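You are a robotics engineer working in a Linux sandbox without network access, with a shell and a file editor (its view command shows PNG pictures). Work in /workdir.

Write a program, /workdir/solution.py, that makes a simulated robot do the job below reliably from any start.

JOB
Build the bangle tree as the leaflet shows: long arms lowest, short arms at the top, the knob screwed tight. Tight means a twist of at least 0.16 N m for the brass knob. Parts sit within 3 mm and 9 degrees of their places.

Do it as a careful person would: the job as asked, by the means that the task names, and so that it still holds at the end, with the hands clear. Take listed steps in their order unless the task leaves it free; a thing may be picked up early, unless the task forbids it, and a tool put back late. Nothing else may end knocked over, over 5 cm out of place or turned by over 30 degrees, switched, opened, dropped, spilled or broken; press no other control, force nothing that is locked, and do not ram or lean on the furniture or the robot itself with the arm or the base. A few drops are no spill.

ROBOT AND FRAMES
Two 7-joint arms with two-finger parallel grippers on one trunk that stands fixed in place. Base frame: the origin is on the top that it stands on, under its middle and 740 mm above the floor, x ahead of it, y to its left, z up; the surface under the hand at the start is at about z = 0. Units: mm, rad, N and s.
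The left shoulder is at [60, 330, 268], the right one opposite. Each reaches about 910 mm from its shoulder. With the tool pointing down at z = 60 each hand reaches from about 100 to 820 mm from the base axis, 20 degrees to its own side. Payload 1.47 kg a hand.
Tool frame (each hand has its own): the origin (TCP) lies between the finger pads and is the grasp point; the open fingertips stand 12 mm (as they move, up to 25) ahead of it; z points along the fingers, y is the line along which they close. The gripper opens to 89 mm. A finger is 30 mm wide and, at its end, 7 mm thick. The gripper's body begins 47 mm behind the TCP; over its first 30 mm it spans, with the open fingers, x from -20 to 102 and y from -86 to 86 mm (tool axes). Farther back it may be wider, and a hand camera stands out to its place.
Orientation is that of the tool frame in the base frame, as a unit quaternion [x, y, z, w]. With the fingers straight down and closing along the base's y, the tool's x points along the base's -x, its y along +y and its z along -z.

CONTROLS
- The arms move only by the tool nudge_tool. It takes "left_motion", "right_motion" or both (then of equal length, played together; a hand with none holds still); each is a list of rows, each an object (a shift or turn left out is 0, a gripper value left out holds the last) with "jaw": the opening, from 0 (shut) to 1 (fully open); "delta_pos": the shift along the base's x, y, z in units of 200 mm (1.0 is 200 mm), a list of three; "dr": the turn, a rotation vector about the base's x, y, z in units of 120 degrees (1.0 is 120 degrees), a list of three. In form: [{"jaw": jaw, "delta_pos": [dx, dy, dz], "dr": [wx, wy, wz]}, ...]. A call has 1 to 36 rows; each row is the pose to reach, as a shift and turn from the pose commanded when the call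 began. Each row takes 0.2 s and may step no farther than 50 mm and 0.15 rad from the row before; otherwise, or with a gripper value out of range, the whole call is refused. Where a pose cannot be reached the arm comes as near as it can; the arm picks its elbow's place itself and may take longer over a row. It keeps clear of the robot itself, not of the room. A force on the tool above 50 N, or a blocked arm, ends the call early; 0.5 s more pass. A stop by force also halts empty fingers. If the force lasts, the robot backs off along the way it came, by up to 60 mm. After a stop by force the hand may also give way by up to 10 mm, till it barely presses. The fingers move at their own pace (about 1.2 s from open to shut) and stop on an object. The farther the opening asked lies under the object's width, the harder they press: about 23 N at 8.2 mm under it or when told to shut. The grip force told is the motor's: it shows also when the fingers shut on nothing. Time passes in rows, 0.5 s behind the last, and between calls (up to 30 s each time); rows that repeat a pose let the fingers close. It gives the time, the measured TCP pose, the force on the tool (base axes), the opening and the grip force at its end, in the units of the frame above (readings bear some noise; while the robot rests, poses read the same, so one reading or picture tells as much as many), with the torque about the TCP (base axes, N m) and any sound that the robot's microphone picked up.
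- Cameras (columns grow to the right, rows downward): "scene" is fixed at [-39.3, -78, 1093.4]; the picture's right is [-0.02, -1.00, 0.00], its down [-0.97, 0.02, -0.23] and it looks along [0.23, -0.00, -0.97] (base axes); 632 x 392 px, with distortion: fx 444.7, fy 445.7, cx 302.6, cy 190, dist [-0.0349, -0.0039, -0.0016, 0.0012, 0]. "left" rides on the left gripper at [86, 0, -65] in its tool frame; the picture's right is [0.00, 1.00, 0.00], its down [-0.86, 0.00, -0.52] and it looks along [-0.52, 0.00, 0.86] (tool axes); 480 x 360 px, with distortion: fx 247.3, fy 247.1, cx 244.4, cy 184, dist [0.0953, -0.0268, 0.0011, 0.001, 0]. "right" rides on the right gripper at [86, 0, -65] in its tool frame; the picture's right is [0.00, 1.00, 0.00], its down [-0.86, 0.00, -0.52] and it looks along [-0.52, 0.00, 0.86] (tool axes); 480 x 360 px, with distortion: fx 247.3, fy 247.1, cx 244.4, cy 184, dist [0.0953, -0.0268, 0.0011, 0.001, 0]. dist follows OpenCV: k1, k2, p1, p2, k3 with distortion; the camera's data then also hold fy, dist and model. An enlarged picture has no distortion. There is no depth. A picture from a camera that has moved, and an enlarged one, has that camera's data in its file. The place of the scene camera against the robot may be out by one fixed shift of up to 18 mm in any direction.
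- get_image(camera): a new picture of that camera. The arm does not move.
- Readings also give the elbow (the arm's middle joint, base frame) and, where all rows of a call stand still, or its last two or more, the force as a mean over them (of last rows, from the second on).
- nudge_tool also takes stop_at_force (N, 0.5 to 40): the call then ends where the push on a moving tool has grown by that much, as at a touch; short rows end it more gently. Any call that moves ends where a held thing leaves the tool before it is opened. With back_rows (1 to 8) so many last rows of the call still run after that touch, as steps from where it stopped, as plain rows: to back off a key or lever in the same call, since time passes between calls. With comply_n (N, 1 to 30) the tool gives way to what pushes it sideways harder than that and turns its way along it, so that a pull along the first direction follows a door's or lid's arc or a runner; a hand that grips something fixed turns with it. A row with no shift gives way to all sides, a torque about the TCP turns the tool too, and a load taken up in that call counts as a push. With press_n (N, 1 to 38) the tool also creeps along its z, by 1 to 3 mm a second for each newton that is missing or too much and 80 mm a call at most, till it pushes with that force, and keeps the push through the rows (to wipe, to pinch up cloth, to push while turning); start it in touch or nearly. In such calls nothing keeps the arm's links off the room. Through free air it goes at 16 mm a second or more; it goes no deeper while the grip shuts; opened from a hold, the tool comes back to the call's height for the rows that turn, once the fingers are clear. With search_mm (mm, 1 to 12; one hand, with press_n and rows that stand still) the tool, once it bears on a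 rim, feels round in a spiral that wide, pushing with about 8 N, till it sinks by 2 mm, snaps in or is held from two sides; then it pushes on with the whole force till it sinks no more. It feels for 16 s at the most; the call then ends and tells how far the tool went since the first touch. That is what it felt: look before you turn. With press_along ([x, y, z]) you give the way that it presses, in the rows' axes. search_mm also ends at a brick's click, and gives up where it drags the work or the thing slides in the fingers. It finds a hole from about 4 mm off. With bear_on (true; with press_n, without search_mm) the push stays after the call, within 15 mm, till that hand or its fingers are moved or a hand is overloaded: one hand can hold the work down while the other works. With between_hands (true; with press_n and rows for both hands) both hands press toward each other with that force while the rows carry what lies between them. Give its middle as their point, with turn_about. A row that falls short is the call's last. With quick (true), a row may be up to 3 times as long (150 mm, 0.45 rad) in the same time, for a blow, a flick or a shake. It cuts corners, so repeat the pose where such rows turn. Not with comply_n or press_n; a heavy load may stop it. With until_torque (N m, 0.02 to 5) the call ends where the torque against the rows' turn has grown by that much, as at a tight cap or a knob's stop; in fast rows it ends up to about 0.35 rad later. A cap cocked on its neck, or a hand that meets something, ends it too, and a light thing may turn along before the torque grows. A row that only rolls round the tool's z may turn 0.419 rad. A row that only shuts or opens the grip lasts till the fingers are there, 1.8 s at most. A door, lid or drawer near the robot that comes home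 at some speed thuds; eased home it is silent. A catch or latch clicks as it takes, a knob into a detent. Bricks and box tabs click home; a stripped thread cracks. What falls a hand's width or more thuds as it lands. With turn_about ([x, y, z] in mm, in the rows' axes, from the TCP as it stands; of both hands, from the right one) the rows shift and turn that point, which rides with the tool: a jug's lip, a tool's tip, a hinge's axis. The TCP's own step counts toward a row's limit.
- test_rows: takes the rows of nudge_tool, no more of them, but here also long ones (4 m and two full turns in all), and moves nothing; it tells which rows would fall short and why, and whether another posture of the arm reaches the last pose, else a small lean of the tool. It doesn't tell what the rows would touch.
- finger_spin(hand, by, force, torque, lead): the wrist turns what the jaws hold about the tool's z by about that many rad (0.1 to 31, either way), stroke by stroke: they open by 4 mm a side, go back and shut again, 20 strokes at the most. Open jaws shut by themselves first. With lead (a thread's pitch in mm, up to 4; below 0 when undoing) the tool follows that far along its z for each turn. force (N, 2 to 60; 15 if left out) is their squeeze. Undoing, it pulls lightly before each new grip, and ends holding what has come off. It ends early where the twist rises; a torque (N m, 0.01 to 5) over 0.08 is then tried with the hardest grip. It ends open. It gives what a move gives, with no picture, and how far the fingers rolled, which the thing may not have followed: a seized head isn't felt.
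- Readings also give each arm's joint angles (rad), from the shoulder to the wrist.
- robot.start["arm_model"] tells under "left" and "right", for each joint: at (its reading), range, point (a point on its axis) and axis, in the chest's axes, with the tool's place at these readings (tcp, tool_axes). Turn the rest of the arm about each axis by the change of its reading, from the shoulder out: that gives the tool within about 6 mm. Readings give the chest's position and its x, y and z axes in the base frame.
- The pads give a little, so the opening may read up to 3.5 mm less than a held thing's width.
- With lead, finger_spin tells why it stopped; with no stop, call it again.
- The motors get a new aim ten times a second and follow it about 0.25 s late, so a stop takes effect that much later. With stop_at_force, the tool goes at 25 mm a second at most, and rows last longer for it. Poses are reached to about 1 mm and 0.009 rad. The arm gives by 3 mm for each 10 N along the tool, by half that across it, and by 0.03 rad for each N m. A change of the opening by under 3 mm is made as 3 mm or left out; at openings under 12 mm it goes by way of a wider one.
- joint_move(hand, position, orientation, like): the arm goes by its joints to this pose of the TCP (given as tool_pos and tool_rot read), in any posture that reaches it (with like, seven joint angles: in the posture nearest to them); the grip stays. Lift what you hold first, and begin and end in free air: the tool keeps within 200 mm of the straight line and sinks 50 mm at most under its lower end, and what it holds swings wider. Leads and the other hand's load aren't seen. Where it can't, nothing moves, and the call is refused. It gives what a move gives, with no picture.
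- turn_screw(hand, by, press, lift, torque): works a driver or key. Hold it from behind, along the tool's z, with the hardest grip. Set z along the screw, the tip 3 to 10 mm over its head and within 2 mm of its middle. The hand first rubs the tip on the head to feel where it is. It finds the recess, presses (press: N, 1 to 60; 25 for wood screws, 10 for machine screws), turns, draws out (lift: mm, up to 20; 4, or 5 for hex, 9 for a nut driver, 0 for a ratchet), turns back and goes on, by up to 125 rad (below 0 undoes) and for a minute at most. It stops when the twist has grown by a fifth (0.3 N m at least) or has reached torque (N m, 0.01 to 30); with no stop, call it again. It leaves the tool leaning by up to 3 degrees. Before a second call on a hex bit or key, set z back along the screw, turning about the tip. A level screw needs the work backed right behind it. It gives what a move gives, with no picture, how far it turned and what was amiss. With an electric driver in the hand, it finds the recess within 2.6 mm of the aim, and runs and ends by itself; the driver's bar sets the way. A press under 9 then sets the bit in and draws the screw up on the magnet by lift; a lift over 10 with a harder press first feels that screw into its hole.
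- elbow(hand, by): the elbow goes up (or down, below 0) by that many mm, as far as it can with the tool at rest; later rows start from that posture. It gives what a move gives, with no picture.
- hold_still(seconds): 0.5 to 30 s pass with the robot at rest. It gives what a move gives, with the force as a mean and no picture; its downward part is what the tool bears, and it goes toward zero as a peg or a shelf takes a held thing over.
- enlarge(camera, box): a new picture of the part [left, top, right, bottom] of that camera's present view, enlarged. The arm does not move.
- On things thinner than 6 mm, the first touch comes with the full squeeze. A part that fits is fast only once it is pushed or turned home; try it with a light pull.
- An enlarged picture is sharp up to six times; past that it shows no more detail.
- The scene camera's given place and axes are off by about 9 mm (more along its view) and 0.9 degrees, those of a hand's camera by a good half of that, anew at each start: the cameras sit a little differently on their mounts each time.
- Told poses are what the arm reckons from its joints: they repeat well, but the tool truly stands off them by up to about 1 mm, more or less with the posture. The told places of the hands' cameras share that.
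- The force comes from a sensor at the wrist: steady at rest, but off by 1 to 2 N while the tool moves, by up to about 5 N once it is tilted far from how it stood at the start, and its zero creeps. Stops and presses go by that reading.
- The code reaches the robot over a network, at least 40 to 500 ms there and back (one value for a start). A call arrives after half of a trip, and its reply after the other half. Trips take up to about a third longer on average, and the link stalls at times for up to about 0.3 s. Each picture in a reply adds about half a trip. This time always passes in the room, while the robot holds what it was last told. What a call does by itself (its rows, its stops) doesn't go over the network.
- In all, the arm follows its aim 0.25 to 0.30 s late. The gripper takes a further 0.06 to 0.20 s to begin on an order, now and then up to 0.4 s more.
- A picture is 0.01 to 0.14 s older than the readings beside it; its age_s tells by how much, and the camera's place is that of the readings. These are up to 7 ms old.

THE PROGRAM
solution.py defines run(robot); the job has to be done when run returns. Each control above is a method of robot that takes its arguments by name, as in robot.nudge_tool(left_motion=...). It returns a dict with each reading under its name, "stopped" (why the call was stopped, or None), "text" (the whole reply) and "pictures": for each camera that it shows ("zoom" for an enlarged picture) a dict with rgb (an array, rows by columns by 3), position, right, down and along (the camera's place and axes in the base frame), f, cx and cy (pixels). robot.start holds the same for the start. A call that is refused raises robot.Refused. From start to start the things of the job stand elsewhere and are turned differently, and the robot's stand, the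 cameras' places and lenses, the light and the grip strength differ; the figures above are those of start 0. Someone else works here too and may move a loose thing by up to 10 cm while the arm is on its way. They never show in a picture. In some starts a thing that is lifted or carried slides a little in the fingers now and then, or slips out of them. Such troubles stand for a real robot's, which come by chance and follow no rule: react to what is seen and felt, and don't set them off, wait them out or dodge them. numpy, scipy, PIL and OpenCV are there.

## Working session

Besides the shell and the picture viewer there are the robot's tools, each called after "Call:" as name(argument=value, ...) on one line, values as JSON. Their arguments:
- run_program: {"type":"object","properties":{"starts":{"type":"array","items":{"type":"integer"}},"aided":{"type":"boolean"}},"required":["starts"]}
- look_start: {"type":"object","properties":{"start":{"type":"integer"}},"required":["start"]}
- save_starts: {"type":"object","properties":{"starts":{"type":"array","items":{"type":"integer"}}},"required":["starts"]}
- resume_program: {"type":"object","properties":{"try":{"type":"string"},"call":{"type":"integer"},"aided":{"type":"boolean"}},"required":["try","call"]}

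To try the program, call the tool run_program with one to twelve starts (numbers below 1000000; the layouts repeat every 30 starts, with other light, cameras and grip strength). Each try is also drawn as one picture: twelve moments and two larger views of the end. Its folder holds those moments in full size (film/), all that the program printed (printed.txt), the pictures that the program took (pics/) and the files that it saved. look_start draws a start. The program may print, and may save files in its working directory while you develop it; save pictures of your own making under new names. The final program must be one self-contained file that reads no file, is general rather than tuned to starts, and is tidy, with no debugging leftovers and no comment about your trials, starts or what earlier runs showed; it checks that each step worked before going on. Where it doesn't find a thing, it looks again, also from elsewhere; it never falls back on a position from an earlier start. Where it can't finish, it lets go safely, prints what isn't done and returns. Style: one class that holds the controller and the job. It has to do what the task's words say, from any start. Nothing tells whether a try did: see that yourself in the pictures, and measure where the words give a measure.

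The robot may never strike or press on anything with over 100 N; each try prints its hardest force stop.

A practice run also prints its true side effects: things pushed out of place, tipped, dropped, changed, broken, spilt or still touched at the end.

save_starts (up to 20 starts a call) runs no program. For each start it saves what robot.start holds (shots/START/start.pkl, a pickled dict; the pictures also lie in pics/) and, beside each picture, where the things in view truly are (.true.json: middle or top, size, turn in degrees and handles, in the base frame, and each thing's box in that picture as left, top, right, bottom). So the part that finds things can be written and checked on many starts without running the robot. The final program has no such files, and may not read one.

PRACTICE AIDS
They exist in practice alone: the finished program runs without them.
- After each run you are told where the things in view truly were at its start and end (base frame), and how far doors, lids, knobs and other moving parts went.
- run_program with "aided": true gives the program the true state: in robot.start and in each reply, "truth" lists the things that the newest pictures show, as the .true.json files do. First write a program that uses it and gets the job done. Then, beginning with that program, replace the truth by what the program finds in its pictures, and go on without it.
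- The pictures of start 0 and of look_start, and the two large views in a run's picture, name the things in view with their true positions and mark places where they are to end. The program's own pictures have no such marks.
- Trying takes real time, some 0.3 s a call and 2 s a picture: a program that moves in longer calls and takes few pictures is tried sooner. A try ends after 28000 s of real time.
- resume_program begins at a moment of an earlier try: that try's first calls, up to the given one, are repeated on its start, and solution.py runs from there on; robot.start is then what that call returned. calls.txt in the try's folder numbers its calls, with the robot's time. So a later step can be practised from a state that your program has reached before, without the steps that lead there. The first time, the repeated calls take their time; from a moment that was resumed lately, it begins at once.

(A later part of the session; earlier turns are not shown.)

```bash
cd /workdir; sed -n 720,990p dev/src/g_job.py
```

```text
            self.play([shifted(self.aim(), UP)])
        if pinching:
            self.lower(shifted(goal, -2 * UP), 3, 1)
        elif about.length and plan.purpose == "fit":
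            views = [view, self.look(carry(part.frame, about.shape.corners))]
            part.frame = fit(views, about.shape, part.frame, (1, 1, 1, 0.001, 0.004, 0.02), self.tree_blockers()).frame
        self.set_jaws(0)
        self.forget(part)
        part.width = self.opening()
        narrowest = 5 if about.askew else min(plan.width, about.width) - 4.6
        if not narrowest < part.width < plan.width + (2.5 if plan.purpose == "fit" else 10):
            self.set_jaws(max(part.width, plan.width) + RELEASE_ROOM)
            raise RuntimeError(f"the fingers missed the {part.kind}")
        error = to_vector(inv(self.tool()) @ part.frame @ plan.taking)
        part.grip = from_vector(error * (1, 0, 1, 0, 1, 0)) @ inv(plan.holding)
        self.load = part
        if part is not self.foot:
            self.draw_out()
        return True

    def draw_out(self):
        """Draws the held part out from under the tree's arms, if it lies there."""
        points = carry(self.load.frame, part_skin(self.load.kind))
        tree = stamp([piece for part in self.built[2:] for piece in pieces(part.kind, self.placed(part))])
        if grown(tree)[1][cells(points)].any():
            points = (points - self.foot.frame[:3, 3]) * (1, 1, 0)
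            outward, raised = points.mean(0) / norm(points.mean(0)), shifted(self.aim(), 14 * UP)
            self.follow([raised], [shifted(raised, max(TREE_RADIUS - (points @ outward).min(), 1) * outward)])

    def release(self):
        """Opens the fingers and draws them back along their faces."""
        self.set_jaws(max(self.load.width, KINDS[self.load.kind].width) + RELEASE_ROOM)
        self.load, across = None, self.aim()[:3, 1]
        self.follow([shifted(self.aim(), 30 * (UP - across[2] * across))])

    def set_down(self, place, height=20.0):
        """Puts the held part on the table in that pose, feeling its way down from that height."""
        part = self.load
        goal = place @ inv(part.grip)
        self.travel(shifted(goal, height * UP))
        if height <= 20 or self.lower(shifted(goal, 20 * UP), 4, 5):
            self.lower(shifted(goal, -2 * UP), 4, 2)
        if self.tool()[2, 3] > goal[2, 3] + (14 if height <= 20 else 28):
            self.shun(goal)
            raise RuntimeError(f"the {part.kind} met something on the table")
        if not self.holding():
            raise RuntimeError(f"the {part.kind} has left the fingers")
        part.frame = levelled(self.tool() @ part.grip)
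        self.loose += [part] * (part.kind in PARTS)
        self.release()
        if part.kind not in PARTS:
            self.find_parts(place[:3, 3])

    def put_back(self):
        """Puts the held part down where it came from, or else at a free spot; the tree may stand anywhere."""
        part, maps, height = self.load, self.obstacles(), POST_TOP + 15
        places, tool = [levelled(part.frame), *self.spots(part)], shifted(inv(part.grip), 6 * UP)
        costs = self.rate(places, [(tool, part.width + RELEASE_ROOM)], maps)[:, 0, list(BASES).index(self.hand)]
        costs[0] += -2 if clearance(maps, carry(places[0], part_skin(part.kind) + UP)) else 100
        for index in np.argsort(costs)[:15]:
            if costs[index] < 90 and self.in_reach([shifted(places[index] @ tool, height * UP), places[index] @ tool]):
                return self.set_down(places[index], height)
        self.shunned = []
        self.park()
        raise RuntimeError(f"there is no place to put the {part.kind} down")

    def move_foot(self, site):
        """Carries the foot by its post, just clear of the table."""
        plan = self.choose(self.plans(self.foot, [site @ pose(yaw=turn) for turn in (0, -12, 12)], "move", (0, 1, 1)))
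        if not plan:
            raise RuntimeError("no way was found to move the foot")
        if self.take(plan):
            try:
                self.follow([shifted(self.aim(), 10 * UP)], [shifted(plan.goal @ inv(self.foot.grip), 10 * UP)])
            finally:
                self.lower(shifted(self.aim(), -13 * UP), 6, 1)
                self.foot.frame = levelled(self.tool() @ self.foot.grip)
                self.release()
            self.measure_foot()

    def prepare_site(self):
        """Clears the place where the tree is to stand and, if the foot has to be moved there, its way."""
        site = self.choose_site() if len(self.built) < 3 else self.foot.frame
        moving = bool(gap(site, self.foot.frame)[0] > 5)
        way = stamp([np.r_[carry(site, drum(76, 0, 50)), carry(self.foot.frame, drum(76, 0, 50))]] * moving)
        tree = [piece for kind, seat in [("foot", np.eye(4)), *TREE] for piece in pieces(kind, site @ seat)]
        self.reserved = np.maximum(way, stamp(tree + [carry(site, drum(118, 0, 90))] * moving))
        giving = [strain(hand, tool_pose((*site[:2, 3], 150), heading(site[:2, 3] - base))) for hand, base in BASES.items()]
        for _ in self.loose[:]:
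            parts = [part for part in self.loose if self.in_the_way(part, grown(way))]
            plan = next(filter(None, (self.choose(self.detours(part, giving)) for part in parts)), None)
            if not plan:
                break
            if self.take(plan):
                self.set_down(plan.goal)
        if moving:
            if any(clearance(grown(way), carry(part.frame, part_skin(part.kind))) < 4 for part in self.loose):
                raise RuntimeError("the foot's way can't be cleared")
            self.move_foot(site)
        self.site_ready = gap(site, self.foot.frame)[0] < 10

    def press_down(self, height, stride, touches):
        """Goes down to that height, and after each touch gives way to what pushes sideways. True if it got there."""
        rest = self.force()
        for _ in range(touches):
            if self.lower(shifted(self.aim(), (height - self.aim()[2, 3]) * UP), 3, stride):
                return True
            if not self.holding():
                raise RuntimeError(f"the {self.load.kind} has left the fingers")
            push = (self.force() - rest) * (1, 1, 0)
            self.play([shifted(self.aim(), 0.6 * push / max(norm(push), 1) + UP)])
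            stride = min(stride, 2)
        return False

    def sink(self, level, depth):
        """Lowers the held part by about that depth, to where the tool is at that level. True if it gets there."""
        part = self.load
        if KINDS[part.kind].length:
            if not self.press_down(level + 3, 1.2, 2) and self.tool()[2, 3] > level + 6:
                return False
            self.check_arm([self.look(carry(self.tool() @ part.grip, KINDS[part.kind].shape.corners))], 3)
            self.check_tree()
            self.lower(shifted(self.aim(), (level - 1.5 - self.aim()[2, 3]) * UP), 4, 1)
            return True
        stages = [(THREAD_DEPTH + 3, 1.2)] if part.kind == "knob" else [(depth - 20, 1.2), (11, 5)]
        if not all(self.press_down(level + height, stride, 3) for height, stride in stages):
            return False
        goal = shifted(self.aim(), (level - 6 - self.aim()[2, 3]) * UP)
        if self.lower(goal, 4 if part.kind == "knob" else 10, 1):
            raise RuntimeError(f"nothing bears the {part.kind}")
        return part.kind != "knob" or self.tool()[2, 3] < level + THREAD_DEPTH + 1.3

    def insert(self):
        """Lowers the held part over the post or into its slot; where it sticks, tries again a little to the side."""
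        part, length = self.load, KINDS[self.load.kind].length
        depth = SLOT_DEPTH if length else POST_TOP - part.seat[2, 3]
        hover = depth + (22 if length else 14)
        seat = self.placed(part) @ inv(part.grip)
        self.travel(shifted(seat, max(hover, POST_TOP + 14 - part.seat[2, 3]) * UP))
        if length:
            self.check_tree()
            self.follow([shifted(seat, hover * UP)])
        for probes in PROBES:
            seat = self.sight(hover)
            self.follow([shifted(seat, (hover - 4) * UP)])
            for along, across in probes:
                start = shifted(seat, self.placed(part)[:3, :2] @ (along + (0.3 if length else 0), across))
                self.follow([shifted(start, (depth + 5) * UP)])
                if self.sink(seat[2, 3], depth):
                    return
                self.rise(seat[2, 3] + depth + 5 - self.aim()[2, 3])
            self.rise(hover - depth - 5)
        raise RuntimeError(f"the {part.kind} doesn't go into its place")

    def screw_down(self):
        """Spins the knob down its thread. True once it is tight."""
        for _ in range(7):
            self.call("finger_spin", hand=self.hand, by=31, force=20, torque=KNOB_TORQUE, lead=1.0)
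            self.aims[self.hand] = self.tool()
            if "torque asked" in (self.reply["stopped"] or ""):
                return True
            if self.opening() < 20:
                raise RuntimeError("the knob has left the fingers")
        return False

    # -------------------------------------------------------------- the job

    def is_seated(self):
        """Whether the newest part is seen in its place, from one of several sides."""
        for slant in (39, 15, 28):
            if self.inspect_tree(slant):
                return True
            if slant == 15:
                self.find_foot()
        return False

    def add(self, kind, seat):
        """Does one step of the leaflet, or first moves its part to where that can be done."""
        parts = [part for part in self.loose if upright(part.kind) == kind]
        if not parts:
            raise RuntimeError(f"no {kind} is to be seen")
        seats = [seat @ pose(yaw=yaw) for yaw in range(0, 360, 90 if "hub" in kind else 15)]
        if KINDS[kind].length:
            seats = [self.hub().seat @ slot for slot in slots(kind)]
            seats = [seat for seat in seats if all(gap(seat, part.seat)[0] > 20 for part in self.built)]
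        goals = [self.foot.frame @ seat for seat in seats]
        plans = [plan for part in parts if part.kind == kind for plan in self.plans(part, goals, "fit")]
        plan = self.choose(plans, 7)
        if not plan:
            giving = self.giving_costs(goals, grasps(kind, "fit"), self.obstacles()).min(0)
            if kind == "long arm" and giving.min() >= 100:
                return self.move_foot(self.foot.frame @ pose(yaw=45))
            plan = self.choose(plans + [plan for part in parts for plan in self.detours(part, giving)])
        if not plan:
            self.shunned = []
            self.park()
            raise RuntimeError(f"no way was found to bring a {kind} to its place")
        if self.take(plan):
            if plan.purpose == "fit":
                self.fit_part(plan.part, inv(self.foot.frame) @ plan.goal)
            else:
                self.set_down(plan.goal)

    def fit_part(self, part, seat):
        """Puts the held part into its seat, screws it down if it is the knob, and checks the result."""
        part.seat = seat
        self.insert()
        self.tight = part.kind == "knob" and self.holding() and self.screw_down()
        self.release()
        self.built.append(part)
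        if not self.is_seated():
            self.built.pop()
            raise RuntimeError(f"the {part.kind} isn't in its place")
        self.tries = 0

    def empty_hand(self):
        self.climb(270)
        if self.load and self.holding():
            self.put_back()
        self.load = None
        self.set_jaws(14)

    def recover(self):
        """After a setback gets the hand free and empty, and looks at what has changed."""
        place = self.tool()[:3, 3]
        self.shunned += [(hand, tool, 1.5) for hand, tool in self.planned]
        self.planned = []
        self.empty_hand()
        if self.foot:
            self.find_foot()
            self.find_parts(place)

    def advance(self):
        if not self.foot:
            self.survey()
            if self.missing():
                self.find_parts(self.foot.frame[:3, 3])
        elif not self.site_ready:
            self.prepare_site()
        else:
            self.add(*TREE[len(self.built)])

    def build(self):
        troubled = False
        while len(self.built) < len(TREE) and self.tries < 20:
            self.tries += 1
            try:
                if troubled:
                    self.recover()
                troubled = False
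                self.advance()
            except (RuntimeError, ValueError) as setback:
                print("Setback:", setback)
                troubled = True
        self.finish()

    def finish(self):
        """Lets go of what is held, clears the hands and tells what isn't done."""
        for step in (self.empty_hand, self.empty_hand, self.park):
            with suppress(RuntimeError):
                step()
        if len(self.built) < len(TREE):
            print("Not done; not on the tree:", ", ".join(kind for kind, _ in TREE[len(self.built):]))
        else:
            print("The tree is built and its knob is tight." if self.tight else "Not done: the knob isn't tight.")


def run(robot):
    TreeBuilder(robot).build()
```

```bash
cd /workdir; cat dev/l.sh dev/s.sh; cat dev/lib.py; cat dev/wrap.py
```

```text
#!/bin/bash
# l.sh run start [from-pattern] [lines]
f=$(printf "/workdir/runs/%03d_start%s/log.txt" $1 $2)
grep -v "^        off" $f | sed -n "/${3:-^STEP}/,\$p" | sed 's/ \+/ /g; s/stopped in row/STOP/; s/([a-z]* hand): the force on the tool changed.*//; s/-0\.0\b/0/g; s/\b0\.0\b/0/g; s/0\.00/0/g; s/nudge //' | cut -c1-${W:-175} | head -${4:-100}
#!/bin/bash
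# s.sh run start : one line per step
f=$(printf "/workdir/runs/%03d_start%s/log.txt" $1 $2)
awk '/^STEP/{if(l)print l; l=$0; nr=0; sub(/^STEP /,"",l); sub(/ call /," c",l)} /^  plan/{s=$0; sub(/ take.*/,"",s); sub(/^  plan /,"",s); gsub(/cost /,"",s); l=l" |"s} /not in reach/{nr++; if(nr%5==1) l=l" ?"} /STOP|stopped in row/{l=l" s"} /^PRINT/{s=$0; sub(/PRINT (Setback: )?/,"",s); l=l" !!"s} END{print l}' $f | cut -c1-${W:-170}
import glob,pickle,json,sys,time
sys.path.insert(0,'/workdir/dev')
for _f in sorted(glob.glob('/workdir/dev/src/*.py')): exec(compile(open(_f).read(),_f,'exec'))
np.set_printoptions(precision=2,suppress=True,linewidth=170)
def camT(p):
    T=np.eye(4); M=np.c_[p['right'],p['down'],p['along']]; u,_,v=np.linalg.svd(M); T[:3,:3]=u@v; T[:3,3]=p['position']; return T
def mkview(p,X=np.eye(4)):
    return Record(rgb=p['rgb'],f=p['f'],centre=np.array([p['cx'],p['cy']]),frame=camT(p)@X,told=camT(p),fields={},blockers=[])
def toolT(p,q):
    T=np.eye(4); T[:3,:3]=Rotation.from_quat(q).as_matrix(); T[:3,3]=p; return T
def draw(view,items,k=1,txt=None,blockers=()):
    im=cv2.resize(np.ascontiguousarray(view.rgb[:,:,::-1]),None,fx=k,fy=k,interpolation=cv2.INTER_CUBIC)
    for model,T in items:
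        P,N=visible_edges(view,model,T,blockers)
        if not len(P): continue
        uv,z=project(view,P); o,w=edge_offsets(view,P,N,1.0)
        for u,oo,ww in zip(uv,o,w):
            c=(0,255,0) if ww>0.2 and abs(oo)<max(1,0.2*view.f/z.mean()) else (0,0,255)
            cv2.circle(im,tuple(int(round(((x+0.5)*k-0.5)*16)) for x in u),16,c,-1,cv2.LINE_AA,4)
    if txt: cv2.putText(im,txt,(4,16),0,0.5,(0,255,255),1,cv2.LINE_AA)
    return im
def tile(ims,cols,out):
    H=max(i.shape[0] for i in ims); W=max(i.shape[1] for i in ims); T=[]
    for i in ims:
        c=np.zeros((H,W,3),np.uint8); c[:i.shape[0],:i.shape[1]]=i; T.append(c)
    while len(T)%cols: T.append(np.zeros_like(T[0]))
    cv2.imwrite(out,np.vstack([np.hstack(T[i:i+cols]) for i in range(0,len(T),cols)]))
def loadviews(n,s,fix=True):
    run=f'/workdir/runs/{n:03d}_start{s}'; V={k['number']:Record(**k,fields={}) for k in pickle.load(open(run+'/views.pkl','rb'))}
    S=pickle.load(open(run+'/survey.pkl','rb'))
    if fix:
        for i,v in V.items():
            if i<=S.get('n',9): v.frame=v.frame@S['mounts'][v.hand]
    return V,S
def offline(n,s):
    S=pickle.load(open(f'/workdir/runs/{n:03d}_start{s}/survey.pkl','rb'))
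    b=TreeBuilder(Record(start={'pictures':{'left':None,'right':None}})); b.hand='right'
    b.room=S['room'].astype(np.float32); b.room[b.room==330]=0; b.room=np.maximum(b.room,stamp(ROBOT)); b.table=S['table']; P=[Record(kind=k,frame=f) for k,f in S['parts']]; b.foot=P[0]; b.loose=P[1:]
    return b
def showmap(H,table,parts):
    im=cv2.applyColorMap((np.sqrt(H/300).clip(0,1)*255).astype(np.uint8),cv2.COLORMAP_JET); im[H==0]=90; im[(table>0)&(H==0)]=255
    S=stamp([carry(p.frame,c) for p in parts for c in KINDS[p.kind].shape.pieces]); im[S>0]=(0,0,0)
    return np.ascontiguousarray(im[::-1,::-1][60:500,150:950])
import gzip
def loadstate(n,s,c):
    b=TreeBuilder.__new__(TreeBuilder); vars(b).update(pickle.load(gzip.open(f'/workdir/runs/{n:03d}_start{s}/states/{c}.pkl','rb')))
    b.room=b.room.astype(np.float32); b.reserved=b.reserved.astype(np.float32); return b
def br(T):
    e=Rotation.from_matrix(T[:3,:3]).as_euler('ZYX',degrees=True); return "[%.1f %.1f %.1f|%.1f %.1f %.1f]"%(*T[:3,3],*e)


# ======== practice wrapper
import gzip, pickle, time, traceback, os
np.set_printoptions(precision=2, suppress=True, linewidth=200)
LOG = open("log.txt", "w")
def log(*a):
    print(*a, file=LOG, flush=True)
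_print = print
def print(*a, **k):
    if "file" not in k: log("PRINT", *a)
    _print(*a, **k)
def brief(T):
    e = Rotation.from_matrix(T[:3, :3]).as_euler("ZYX", degrees=True)
    return "[%.1f %.1f %.1f|%.1f %.1f %.1f]" % (*T[:3, 3], *e)
def delta(a, b):
    v = to_vector(inv(a) @ b); return "(%.2f %.2f %.2f|%.2f %.2f %.2f)" % (*v[:3], *np.degrees(v[3:]))
def overlay(view, model, T, blockers):
    if not hasattr(view, "im"): view.im = np.ascontiguousarray(view.rgb[:, :, ::-1]).copy()
    P, N = visible_edges(view, model, T, blockers)
    if len(P) < 2: return
    uv, z = project(view, P); o, w = edge_offsets(view, P, N, 1.0)
    for u, oo, ww in zip(uv, o, w):
        c = (0, 255, 0) if ww > 0.2 and abs(oo) < max(1, 0.2 * view.f / z.mean()) else (0, 0, 255)
        cv2.circle(view.im, tuple(int(round(x * 16)) for x in u), 12, c, -1, cv2.LINE_AA, 4)
    cv2.imwrite("v%03d.jpg" % view.number, view.im)
_fit = fit
QUIET = [0]
def fit(views, model, frame, spread, blockers=(), width=1.5):
    r = _fit(views, model, frame, spread, blockers, width)
    if not QUIET[0]:
        name = [k for k in KINDS if KINDS[k].shape.points is model.points]
        log("      fit", [getattr(v, "number", -1) for v in views], name[:1], "share %.2f n %d" % (r.share, r.count), delta(frame, r.frame), brief(r.frame))
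        for v in views:
            if hasattr(v, "number"): overlay(v, model, r.frame, blockers)
    return r
def _quiet(f):
    def g(*a, **k):
        QUIET[0] += 1
        try: return f(*a, **k)
        finally: QUIET[0] -= 1
    return g
spot, calibrate, recognise = _quiet(spot), _quiet(calibrate), _quiet(recognise)
_votes, _identify, _overlap = end_votes, identify, overlap
def end_votes(view, *a):
    r = _votes(view, *a); log("      votes", view.number, r); return r
def overlap(view, kind, frame):
    r = _overlap(view, kind, frame); log("      lie", kind, "%.2f" % r, brief(frame)); return r
def identify(view, kind, guess):
    r = _identify(view, kind, guess)
    log("      identify", view.number, kind, brief(guess), "->", r and (r.kind, brief(r.frame), "%.2f" % r.merit))
    if r and not KINDS[r.kind].askew: overlay(view, KINDS[r.kind].shape, r.frame, ())
    return r
class Dev(TreeBuilder):
    shots = 0; calls = 0
    def call(self, control, **a):
        super().call(control, **a); r = self.reply; h = self.hand
        if control == "hold_still": return
        n = len(a.get(h + "_motion", []))
        extra = "|".join(l for l in r["text"].split("\n") if l and not l.startswith(("left_", "right_", "chest", "time_s", "left joints", "right joints"))).split("; the commanded pose")[0]
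        log("    t%.1f" % r["time_s"], h[0], control[:5], n, brief(self.tool()), "F", np.round(r[h + "_contact_force"], 1), "M %.2f" % (np.array(r[h + "_moment"]) @ self.tool()[:3, 1]), "o", r[h + "_opening"], "j3 %.1f j7 %.1f e %.0f" % (r[h + "_joint angles"][2], r[h + "_joint angles"][6], r[h + "_elbow"][2]), extra[:300])
    def play(self, poses, **o):
        ok = super().play(poses, **o)
        g = self.tool()[:3, 3] - poses[-1][:3, 3]
        if 0: log("        off", g, "%.2f deg" % np.degrees(gap(self.tool(), poses[-1])[1]))
        return ok
    def look(self, corners=None):
        v = super().look(corners); self.shots += 1; v.number = self.shots
        self.kept.append({k: getattr(v, k) for k in ("rgb", "f", "centre", "frame", "hand", "blockers", "number", "tool")})
        return v
    kept = []
    def reaches(self, poses):
        ok = super().reaches(poses)
        if not ok: log("    not in reach", self.hand[0], len(poses), brief(poses[-1]), " ".join(self.robot.last["text"].split())[:330])
        return ok
    def choose(self, plans, *a):
        p = super().choose(plans, *a)
        if p: log("  plan", p.part.kind, p.hand, p.purpose, "cost %.1f" % p.cost, "take", brief(p.part.frame @ p.taking), "give", brief(p.goal @ p.holding))
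        return p
    def choose_site(self):
        s = super().choose_site(); log("  site", brief(s), "from", brief(self.foot.frame)); return s
    def advance(self):
        save_state(self); log("STEP", len(self.built), TREE[len(self.built)][0] if self.site_ready else "-", "t", self.reply["time_s"], "call", self.robot.n); return super().advance()
    def survey(self):
        t = time.process_time(); super().survey()
        log("survey cpu %.0f" % (time.process_time() - t), {h: to_vector(m) * [1, 1, 1, 57.3, 57.3, 57.3] for h, m in self.mounts.items()})
        for p in (self.foot, *self.loose): log("  ", p.kind, brief(p.frame), "%.2f" % p.merit)
        if self.missing(): print("missing", self.missing())
        pickle.dump(dict(room=self.room.astype(np.float16), table=self.table, parts=[(p.kind, p.frame) for p in (self.foot, *self.loose)], mounts=self.mounts, n=self.shots - 2), open("survey.pkl", "wb"))
class Proxy:
    def __init__(self, robot): self.r = robot; self.n = 0; self.wall = {}; self.start = robot.start; self.Refused = robot.Refused
    def __getattr__(self, name):
        def f(**k):
            t = time.time(); self.n += 1
            try:
                self.last = getattr(self.r, name)(**k); return self.last
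            finally:
                w = self.wall.setdefault(name, [0, 0.0]); w[0] += 1; w[1] = round(w[1] + time.time() - t, 1)
        return f
def save_state(d):
    os.makedirs("states", exist_ok=True)
    S = {k: v for k, v in vars(d).items() if k not in ("robot", "kept", "insist")}
    S["room"] = d.room.astype(np.float16); S["reserved"] = d.reserved.astype(np.float16); S["lenses"] = {h: {**l, "rgb": np.zeros(l["rgb"].shape[:2] + (0,))} for h, l in d.lenses.items()}; S["reply"] = {k: v for k, v in d.reply.items() if k != "pictures"}
    pickle.dump(S, gzip.open("states/%d.pkl" % d.robot.n, "wb", 1))
RESUME = None
def run(robot):
    robot = Proxy(robot)
    if RESUME:
        d = Dev.__new__(Dev); vars(d).update(pickle.load(gzip.open("/workdir/runs/%s/states/%d.pkl" % RESUME, "rb")))
        d.robot = robot; d.room = d.room.astype(np.float32); d.reserved = d.reserved.astype(np.float32); robot.n = RESUME[1]
    else:
        d = Dev(robot)
    t = time.time()
    try:
        JOB(d)
    except Exception:
        log(traceback.format_exc()[-700:]); print(traceback.format_exc().strip().split("\n")[-1][:200])
    pickle.dump(d.kept, open("views.pkl", "wb"))
    log("wall", round(time.time() - t), "cpu", round(time.process_time()), robot.wall)
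def JOB(d):
    d.build()
```

```bash
cd /workdir; W=230 dev/s.sh 31 20 | head -60; ls runs/031_start20/states | sort -n | tr '\n' ' '
```

```text
0 - t 0.0 c0
0 - t 128.2 c71 |spool right move 2.4 s |spool right move 3.4 s |foot right move 0.7 s s s !!the right hand didn't get there: stopped in row 6 (right hand): the held thing left the tool; the commanded pose is now the measured one
0 - t 235.6 c147 |foot right move 1.1 s
0 dish t 272.4 c173 |dish right fit 2.2 !!the dish isn't where it was
0 - t 308.4 c205
0 dish t 308.4 c205 ? |dish right fit 3.2 s
1 pale hub t 370.5 c251 |pale hub right fit 1.6 s s !!the right hand didn't get there: stopped in row 9 (right hand): the held thing left the tool; the commanded pose is now the measured one
1 - t 489.9 c342
1 pale hub t 489.9 c342 |pale hub right fit 4.0 s
2 long arm t 552.0 c386 |long arm right fit 1.6
3 long arm t 602.9 c435 |long arm right fit 1.6
4 long arm t 650.8 c484 |long arm right fit 5.3 s
5 long arm t 701.9 c533 |long arm right fit 6.0 s
6 spool t 751.7 c582 |spool right fit 7.1 s
7 dark hub t 806.2 c623 |dark hub right fit 2.1 !!the dark hub isn't where it was
7 - t 842.6 c654
7 dark hub t 842.6 c654 |dark hub right fit 2.4 !!the dark hub isn't where it was
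7 - t 890.1 c690
7 dark hub t 890.1 c690 |dark hub right fit 2.6 !!the dark hub isn't where it was
7 - t 940.0 c726
7 dark hub t 940.0 c726 |dark hub right fit 3.1 s !!the fingers met something at the dark hub
7 dark hub t 975.8 c756 |dark hub right fit 3.6 !!the dark hub isn't where it was
7 - t 1016.5 c787
7 dark hub t 1016.5 c787 |dark hub right fit 3.4 !!the dark hub isn't where it was
7 - t 1062.5 c823
7 dark hub t 1062.5 c823 |dark hub right fit 4.2 s
8 medium arm t 1118.1 c864 |medium arm right fit 1.2
9 medium arm t 1169.1 c913 |medium arm right fit 2.3 s s
10 medium arm t 1222.4 c966 |medium arm right fit 2.2
11 medium arm t 1273.4 c1015 |medium arm right move 9.2
11 medium arm t 1310.6 c1033 |medium arm right fit 2.1 s
12 spool t 1362.3 c1082 |spool right fit 6.0 s
13 pale hub t 1409.5 c1123 !!no way was found to bring a pale hub to its place
13 pale hub t 1447.0 c1144 !!no way was found to bring a pale hub to its place
13 pale hub t 1478.1 c1165 !!no way was found to bring a pale hub to its place
13 pale hub t 1510.3 c1186 !!no way was found to bring a pale hub to its place
13 pale hub t 1543.4 c1207 !!no way was found to bring a pale hub to its place
13 pale hub t 1580.3 c1228 !!no way was found to bring a pale hub to its place
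13 pale hub t 1615.8 c1249 !!no way was found to bring a pale hub to its place
13 pale hub t 1649.1 c1270 !!no way was found to bring a pale hub to its place
13 pale hub t 1682.0 c1291 !!no way was found to bring a pale hub to its place
13 pale hub t 1712.9 c1312 !!no way was found to bring a pale hub to its place
13 pale hub t 1745.4 c1333 !!no way was found to bring a pale hub to its place
13 pale hub t 1779.9 c1354 !!no way was found to bring a pale hub to its place
13 pale hub t 1813.9 c1375 !!no way was found to bring a pale hub to its place
13 pale hub t 1845.1 c1396 !!no way was found to bring a pale hub to its place
13 pale hub t 1876.1 c1417 !!no way was found to bring a pale hub to its place
13 pale hub t 1907.0 c1438 !!no way was found to bring a pale hub to its place
13 pale hub t 1941.0 c1459 !!no way was found to bring a pale hub to its place
13 pale hub t 1973.7 c1480 !!no way was found to bring a pale hub to its place
13 pale hub t 2007.8 c1501 !!no way was found to bring a pale hub to its place
13 pale hub t 2042.5 c1522 !!no way was found to bring a pale hub to its place !!Not done; not on the tree: pale hub, short arm, short arm, short arm, short arm, knob
0.pkl 71.pkl 147.pkl 173.pkl 205.pkl 251.pkl 342.pkl 386.pkl 435.pkl 484.pkl 533.pkl 582.pkl 623.pkl 654.pkl 690.pkl 726.pkl 756.pkl 787.pkl 823.pkl 864.pkl 913.pkl 966.pkl 1015.pkl 1033.pkl 1082.pkl 1123.pkl 1144.pkl 1165.pkl 1186.pkl 1207.pkl 1228.pkl 1249.pkl 1270.pkl 1291.pkl 1312.pkl 1333.pkl 1354.pkl 1375.pkl 1396.pkl 1417.pkl 1438.pkl 1459.pkl 1480.pkl 1501.pkl 1522.pkl 
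```

```bash
cd /workdir; cat dev/src/a_geometry.py dev/src/b_shapes.py dev/src/e_paths.py dev/src/f_room.py
```

```text
"""Builds the bangle tree: dish, three hubs with four arms each, two spools and the knob.

Poses are 4 x 4 matrices in the base frame (mm). Parts are found by colour, then measured by
laying edge models of them over enlarged pictures from the hand cameras.
"""
from contextlib import suppress
from functools import lru_cache
from itertools import product
from types import SimpleNamespace as Record

import cv2
import numpy as np
from numpy.linalg import inv, norm
from scipy.optimize import least_squares
from scipy.spatial import ConvexHull
from scipy.spatial.transform import Rotation

UP = np.array([0.0, 0.0, 1.0])


# ------------------------------------------------------------------ poses

def pose(place=(0, 0, 0), yaw=0.0, pitch=0.0, roll=0.0):
    """A pose from a place and turns in degrees about z, then the new y, then the new x."""
    result = np.eye(4)
    result[:3, :3] = Rotation.from_euler("ZYX", [yaw, pitch, roll], degrees=True).as_matrix()
    result[:3, 3] = place
    return result


def from_vector(vector):
    """A pose from a shift and a rotation vector."""
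    result = np.eye(4)
    result[:3, :3] = cv2.Rodrigues(np.array(vector[3:], float))[0]
    result[:3, 3] = vector[:3]
    return result


def to_vector(frame):
    return np.r_[frame[:3, 3], Rotation.from_matrix(frame[:3, :3]).as_rotvec()]


def carry(frame, points):
    return np.asarray(points, float) @ frame[:3, :3].T + frame[:3, 3]


def shifted(frame, shift):
    result = frame.copy()
    result[:3, 3] += shift
    return result


def heading(vector):
    return np.degrees(np.arctan2(vector[1], vector[0]))


def wrap(angle, period=360.0):
    return (angle + period / 2) % period - period / 2


# ------------------------------------------------------------------ shapes

def box(xs, ys, zs):
    return np.array(list(product(xs, ys, zs)), float)


def ring(radius, z, count=24, start=0.0, end=360.0):
    angles = np.radians(np.linspace(start, end, count + 1))
    return np.c_[radius * np.cos(angles), radius * np.sin(angles), np.full(count + 1, float(z))]


def drum(radius, low, high):
    return np.r_[ring(radius, low), ring(radius, high)]


def square(half, z):
    return np.array([[half, half, z], [-half, half, z], [-half, -half, z], [half, -half, z], [half, half, z]])


def faces(corners):
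    """The planes (outward normal, offset) that bound the convex body with these corners."""
    return np.unique(ConvexHull(corners).equations.round(6), axis=0)


def solid(pieces):
    return {"pieces": pieces, "bodies": [faces(piece) for piece in pieces], "corners": np.vstack(pieces)}


def altered(record, **changes):
    return Record(**{**vars(record), **changes})


def shape(lines, bodies, tubes=(), spacing=1.25):
    """An edge model: polylines, convex bodies that hide them, and tubes (radius, low, high) for outlines."""
    points, tangents = [], []
    for line in lines:
        line = np.array(line, float)
        for a, b in zip(line[:-1], line[1:]):
            count = max(1, round(norm(b - a) / spacing))
            points += [a + (b - a) * (i + 0.5) / count for i in range(count)]
            tangents += [(b - a) / norm(b - a)] * count
    return Record(points=np.reshape(points, (-1, 3)), tangents=np.reshape(tangents, (-1, 3)), tubes=tubes,
                  spacing=spacing, rest=np.eye(4), **solid(bodies))


def lying(model, turn, middle):
    """The model turned and at rest on the table, with the point of its axis at the height `middle` over the origin."""
    rest = turn @ pose(-middle * UP)
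    rest[2, 3] -= carry(rest, model.corners)[:, 2].min()
    return altered(model, points=carry(rest, model.points), tangents=model.tangents @ rest[:3, :3].T, rest=rest,
                   middle=carry(rest, middle * UP), **solid([carry(rest, piece) for piece in model.pieces]))


def arm_shape(length, head=7.25, half=8.0, bar=4.0, top=17.9, foot=1.8, knee=15.35, hook_x=8.7, hook_z=27.9,
              tip_x=-0.1, tip_z=26.0, toe_x=2.8, toe_z=4.7):
    """An arm along x with its head at the low end and its hook up."""
    a, b, e = -length / 2, -length / 2 + head, length / 2
    lines = [[(a, -half, top), (a, half, top)], [(a, -half, foot), (a, half, foot)],
             [(e - knee, -bar, top), (e - knee, bar, top)], [(e - toe_x, -bar, toe_z), (e - toe_x, bar, toe_z)]]
    for side in (-1, 1):
        w, n = side * half, side * bar
        lines += [[(a, w, z), (b, w, z), (b, n, z), (e - knee, n, z)] for z in (foot, top)]
        lines += [[(x, w, foot), (x, w, top)] for x in (a, b)]
        lines += [[(e - knee, n, top), (e - hook_x, n, hook_z)], [(e - hook_x + 2, n, 28.5), (e - 2, n, 28.5)],
                  [(e - tip_x, n, tip_z), (e - toe_x, n, toe_z), (e - knee, n, foot)]]
    profile = ((knee, foot), (knee, top), (hook_x, hook_z), (2, 28.5), (tip_x, tip_z), (toe_x, toe_z))
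    hook = np.array([(e - x, y, z) for y in (-bar, bar) for x, z in profile])
    bodies = [box((a, b), (-half, half), (foot, top)), box((a, e - knee), (-bar, bar), (foot, top)), hook]
    return shape(lines, bodies)


def hub_shape(hole_turn, rim=29.0, top=22.0, hole=4.8, inner=11.1, outer=18.9, half=8.3, neck=4.3, floor=4.0):
    """A hub with T-slots along x and y and a square hole."""
    lip, gap = np.sqrt(rim ** 2 - neck ** 2), np.degrees(np.arcsin(neck / rim))
    side = [(lip, neck, top), (outer, neck, top), (outer, half, top), (inner, half, top)]
    slot = side + [(x, -y, z) for x, y, z in side[::-1]]
    slot += [(lip, -neck, floor), (lip, neck, floor), (lip, neck, top)]
    lines = [carry(pose(yaw=hole_turn), square(hole, z)) for z in (0, top)] + [ring(rim, 0, 96)]
    for turn in range(0, 360, 90):
        lines += [carry(pose(yaw=turn), slot), ring(rim, top, 30, turn + gap, turn + 90 - gap)]
    return shape(lines, [drum(rim - 0.35, 0, top)], [(rim, 0, top)])


def spool_shape(rim=24.0, top=32.0, flange=4.5, waist=13.1, hole=7.0):
    lines = [ring(rim, z, 96) for z in (0, flange, top - flange, top)] + [ring(hole, z, 48) for z in (0, top)]
    tubes = [(rim, 0, flange), (rim, top - flange, top), (waist, flange, top - flange)]
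    return shape(lines, [drum(*tube) for tube in tubes], tubes)


def dish_shape(rim=56.0, inside=51.8, edge=13.0, boss=15.8, top=40.0, hole=7.0, low=0.2, brim=39.5):
    lines = [ring(rim, low, 128), ring(rim, edge, 128), ring(inside, edge, 128), ring(boss, brim, 64), ring(hole, top, 48)]
    tubes = [(rim, low, edge), (boss, edge, brim)]
    return shape(lines, [drum(*tube) for tube in tubes], tubes, spacing=2.0)


def knob_shape(rim=23.0, flange=3.9, body=14.55, shoulder=19.8, crown=11.0, brow=24.6, top=27.0, hole=3.2):
    lines = [ring(rim, 0, 96), ring(rim, flange, 96), ring(body, flange, 64), ring(body, shoulder, 64), ring(hole, 0, 16)]
    tubes = [(rim, 0, flange), (body, flange, shoulder)]
    return shape(lines, [drum(*tubes[0]), np.r_[drum(*tubes[1]), ring(crown, brow), [top * UP]]], tubes)


def post_shape(low=16.0, half=4.45, shoulder=181.9, stud=3.0, stud_low=186.0, stud_high=194.5, tip=2.07, top=196.0):
    """The square post with its threaded stud, from the height `low` up."""
    lines = [[corner, corner + UP * (shoulder - low)] for corner in square(half, low)[:4]]
    lines += [square(half, shoulder), ring(tip, top, 12)]
    bodies = [np.r_[square(half, low), square(half, shoulder), square(stud, stud_low - 1)], drum(stud, shoulder, stud_high)]
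    return shape(lines, bodies, [(stud, stud_low, stud_high)])


def foot_shape(rim=74.68, top=15.7, low=3.1):
    post = post_shape()
    disc = shape([ring(rim, top, 160), ring(rim, low, 160)], [drum(rim, low, top)], spacing=3.0)
    return altered(post, points=np.r_[disc.points, post.points], tangents=np.r_[disc.tangents, post.tangents],
                   **solid(disc.pieces + post.pieces))


# ------------------------------------------------------------------ paths

BASES = {"left": np.array([60.0, 330.0]), "right": np.array([60.0, -330.0])}
SHOULDER_HEIGHT, ELBOW_HEIGHT, WRIST = 268.0, 550.0, (0.0, 0.0, -247.0)
CAMERA = pose((86.3, 0, -65.2)) @ pose(pitch=-31.1) @ pose(yaw=90)


def base_distance(places):
    """How far places on the table are from the nearer arm's base."""
    return np.min([norm(places - base, axis=-1) for base in BASES.values()], 0)


def tool_pose(place, yaw, lean=0.0):
    """Fingers down, the camera toward `yaw`, the gripper's body leaning toward the camera's side."""
    return pose(place, yaw, lean, 180)


def tool_yaw(tool):
    return heading(tool[:3, 1]) + 90


def between(a, b, share):
    turn = Rotation.from_matrix(b[:3, :3] @ a[:3, :3].T).as_rotvec()
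    result = from_vector(np.r_[0, 0, 0, turn * share]) @ a
    result[:3, 3] = a[:3, 3] + (b[:3, 3] - a[:3, 3]) * share
    return result


def gap(a, b):
    """The distance and the angle between two poses."""
    step = to_vector(inv(a) @ b)
    return norm(step[:3]), norm(step[3:])


def polar(base, tool):
    """Radius, bearing, height and the camera's direction against that bearing, about an arm's base."""
    offset = tool[:2, 3] - base
    return np.array([norm(offset), heading(offset), tool[2, 3], wrap(tool_yaw(tool) - heading(offset))])


def swing(base, a, b):
    """Poses from a to b that go round the arm's base and never turn the camera through the wrist's stop."""
    first, last = polar(base, a), polar(base, b)
    slants = [pose(yaw=-tool_yaw(tool)) @ shifted(tool, -tool[:3, 3]) for tool in (a, b)]
    count = int(max(abs(last - first) / (14, 800 / max(first[0], last[0]), np.inf, 7))) + 2
    poses = []
    for share in np.arange(1, count + 1) / count:
        radius, bearing, height, twist = first + (last - first) * share
        place = carry(pose((*base, height), bearing), (radius, 0, 0))
        poses.append(pose(place, bearing + twist) @ between(*slants, share))
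    return poses


def strain(hand, tool):
    """A rough measure of how awkward a pose is for an arm; 100 and more is out of the question."""
    wrist = carry(tool, WRIST) - (*BASES[hand], SHOULDER_HEIGHT)
    radius, bearing, _, twist = polar(BASES[hand], tool)
    twist = max(abs(twist), abs(wrap(tool_yaw(tool) - heading(wrist))))
    other = min(norm(carry(tool, point)[:2] - BASES[hand] * (1, -1)) for point in (WRIST, (0, 0, 0)))
    limits = ((norm(wrist[:2]), 320, 175), (radius, 240, 70), (norm(wrist), 560, 715), (twist, 40, 181),
              (abs(bearing), 75, 135), (other, 340, 200))
    shares = [max(0.0, (value - easy) / (limit - easy)) for value, easy, limit in limits]
    return sum(3 * share ** 2 + 100 * (share > 1) for share in shares)


def paced(poses, stride):
    """Poses for one row each along a path, easing in and out."""
    lengths = [max(far / stride, angle / 0.13, 1e-6) for far, angle in map(gap, poses[:-1], poses[1:])]
    marks = np.r_[0, np.cumsum(lengths)]
    count = int(np.ceil(marks[-1])) + (2 if marks[-1] > 0.3 else 0)
    speeds = np.minimum(np.minimum(np.arange(count), np.arange(count)[::-1]) + 1, 3)
    places = np.interp(np.cumsum(speeds) / speeds.sum() * marks[-1], marks, np.arange(len(poses)))
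    legs = np.minimum(places.astype(int), len(poses) - 2)
    return [between(poses[leg], poses[leg + 1], place - leg) for leg, place in zip(legs, places)]


def as_rows(start, poses):
    """The poses as shifts and turns from the start; the turns run on past half a circle."""
    rows, last = [], np.zeros(3)
    for goal in poses:
        turn = Rotation.from_matrix(goal[:3, :3] @ start[:3, :3].T).as_rotvec()
        last = min(turn, turn * (1 - 2 * np.pi / max(norm(turn), 1e-9)), key=lambda option: norm(option - last))
        rows.append({"delta_pos": ((goal[:3, 3] - start[:3, 3]) / 200).tolist(), "dr": (last / np.radians(120)).tolist()})
    return rows


# ------------------------------------------------------------------ what stands in the way

CELL, ORIGIN, GRID = 2.0, np.array([-240.0, -1260.0]), (570, 1050)
MARGINS = (2, 4, 8, 14)


def cells(points):
    index = np.round((points[..., :2] - ORIGIN) / CELL).astype(int).clip(0, np.array(GRID) - 1)
    return index[..., 0], index[..., 1]


def disc(radius):
    x, y = np.mgrid[-radius:radius + 1, -radius:radius + 1]
    return (np.hypot(x, y) <= radius + 0.3).astype(np.uint8)


def stamp(bodies):
    """A map of heights under convex bodies given by their corners."""
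    heights = np.zeros(GRID, np.float32)
    for corners in sorted(bodies, key=lambda corners: corners[:, 2].max()):
        pixels = np.round((corners[:, 1::-1] - ORIGIN[::-1]) / CELL * 8).astype(np.int32)
        cv2.fillConvexPoly(heights, cv2.convexHull(pixels), float(corners[:, 2].max()), shift=3)
    return heights


def large_patches(mask, area):
    _, labels, sizes, _ = cv2.connectedComponentsWithStats(mask.astype(np.uint8), connectivity=4)
    return np.isin(labels, 1 + np.flatnonzero(sizes[1:, cv2.CC_STAT_AREA] > area))


def bare_table(view, parts):
    """The pixels that show the table top, or parts of the job on it."""
    wood = colour_mask(view, "wood") & (edge_field(view, 0.8)[0][..., 2] < 0.005)
    known = cv2.dilate(np.any([outline(view, part.kind, part.frame) for part in parts], 0).astype(np.uint8), disc(6))
    return large_patches(cv2.morphologyEx(wood | known, cv2.MORPH_OPEN, disc(2)), 2500)


def map_room(views, parts):
    """Heights of what is no part of the job, and where the table is bare.

    Boards lean back; the rest stands upright, and is boxed in by groups since some of it has the table's colour.
    """
    grid = np.dstack([*np.indices(GRID) * CELL + ORIGIN[:, None, None], np.zeros(GRID)])
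    bare, seen = np.zeros(GRID, bool), np.zeros(GRID, bool)
    for view in views:
        pixels = project(view, grid)[0]
        bare |= lookup(bare_table(view, parts).astype(np.float32), pixels) > 0.9
        seen |= lookup(np.ones(view.rgb.shape[:2], np.float32), pixels) > 0.9
    top = np.argwhere(large_patches(bare, 15000))
    table = cv2.fillConvexPoly(np.zeros(GRID, np.uint8), cv2.convexHull(top[:, ::-1].astype(np.int32)), 1)
    table = cv2.erode(table, disc(6)) > 0
    ahead = np.maximum.accumulate(table, 0) & (grid[..., 0] > 470)
    covered = (seen & ~bare & (table | ahead) & (grid[..., 0] > 160)).astype(np.uint8)
    covered = cv2.morphologyEx(covered, cv2.MORPH_OPEN, disc(6))
    boards = cv2.dilate(cv2.morphologyEx(covered, cv2.MORPH_OPEN, disc(30)), disc(14)) * covered * ahead
    rise = 2.0 * CELL * np.cumsum(np.maximum.accumulate(boards, 0), 0)
    groups = cv2.connectedComponents(cv2.dilate(covered * (rise == 0), disc(14)))[1] * covered * (rise == 0)
    for group in np.unique(groups)[1:]:
        rows, columns = np.nonzero(groups == group)
        covered[rows.min():rows.max() + 1, columns.min():columns.max() + 1] = 1
    heights = np.where(rise > 0, np.minimum(rise + 10, 300), 100 * covered)
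    return heights.astype(np.float32), table & bare


def tip_lead(opening):
    """How far the fingertips stand ahead of the grasp point."""
    return np.interp(opening, (0, 8, 27, 58, 89), (24.0, 24.2, 23.8, 20.5, 11.6))


def finger_bodies(opening):
    """The two fingers as convex bodies in the tool frame: pad, backing and linkage."""
    inner, tip = opening / 2, tip_lead(opening)
    knee_y, knee_z = (np.interp(opening, (8, 27, 58, 89), values) for values in ((56, 64, 76, 87), (-38, -43, -54, -69)))
    finger = [box((-15.5, 15.5), (inner, inner + 7), (tip - 41, tip)),
              box((-8, 8), (inner + 7, inner + 13.5), (tip - 45, tip - 10)),
              box((-16, 16), (inner + 1, inner + 18), (tip - 37, -47)),
              np.r_[box((-8, 8), (inner + 12,), (tip - 36,)), box((-8, 8), (40, knee_y), (knee_z + 3, knee_z - 15))]]
    return finger + [corners * (1, -1, 1) for corners in finger]


HAND_BODIES = [
    np.r_[box((-26, 26), (-50, 50), (-47,)), box((-37, 37), (-53, 53), (-150,))],
    box((-58, -30), (-25, 25), (-120, -82)),
    np.r_[box((35,), (-6, 6), (-128, -119)), box((82,), (-6, 6), (-97, -86))],
    np.array([(x, y, z) for y in (-14, 14) for x, z in ((75, -77), (98, -65), (110, -86), (92, -98))], float),
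    drum(48, -290, -150),
]
HALF_BALL = np.vstack([ring(56 * np.sin(angle), -56 * np.cos(angle), int(36 * np.sin(angle)) + 1) for angle in np.arange(9) / 5.1])


def skin(bodies, spacing):
    """Points all over the surface of convex bodies."""
    points = []
    for corners in bodies:
        for a, b, c in corners[ConvexHull(corners).simplices]:
            count = int(max(norm(a - b), norm(b - c), norm(c - a)) / spacing) + 2
            u, v = np.tril_indices(count + 1)
            points.append(a + np.outer(u, b - a) / count + np.outer(v, c - b) / count)
    points = np.vstack(points)
    return points[np.unique(np.round(points / spacing * 1.3), axis=0, return_index=True)[1]]


@lru_cache(None)
def tool_skin(opening):
    return np.r_[skin(finger_bodies(opening), 4), skin(HAND_BODIES, 7)]


def forearm_skin(hand, tool):
    """Points on the underside of the forearm's end, which stands off the tool's axis on the side of the elbow."""
    wrist = carry(tool, WRIST)
    back = np.r_[BASES[hand], ELBOW_HEIGHT] - wrist
    turn = heading(back @ tool[:3, :3])
    centres = [carry(tool @ pose(WRIST, turn + more), (76, 0, 0)) for more in (0, -30, 30)]
    centres += [centres[0] + length * back / norm(back) for length in (70, 140)]
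    if tool[2, 2] > -0.82:
        centres.append(carry(tool @ pose(WRIST, heading(-tool[2, :3])), (76, 0, 0)))
    return np.vstack([HALF_BALL + centre for centre in centres])


@lru_cache(None)
def part_skin(kind):
    return skin(KINDS[kind].shape.pieces, 5)


def grown(heights):
    """The map of heights grown by each of the margins."""
    maps = [cv2.dilate(heights, disc(round(margin / CELL))) for margin in MARGINS]
    return [np.where(heights > 0, heights + margin, 0) for heights, margin in zip(maps, MARGINS)]


def clearance(maps, points):
    """The widest of the margins that the points keep from everything, or 0."""
    index, kept = cells(points), 0
    for margin, heights in zip(MARGINS, maps):
        if (points[:, 2] < heights[index]).any():
            break
        kept = margin
    return kept


def arch(path, skin_at, heights):
    """The path raised, in one rise and one fall, so that the points that move with the tool pass over the heights."""
    needed = []
    for tool in path:
        placed = skin_at(tool)
        needed.append(tool[2, 3] + max(0, (np.maximum(heights[cells(placed)], MARGINS[-1]) - placed[:, 2]).max()))
    needed = np.array(needed)
    needed = np.maximum(needed, np.maximum(np.r_[needed[1:], 0], np.r_[0, needed[:-1]]))
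    levels = np.minimum(np.maximum.accumulate(needed), np.maximum.accumulate(needed[::-1])[::-1])
    return [shifted(tool, (level - tool[2, 3]) * UP) for tool, level in zip(path, levels)]
```

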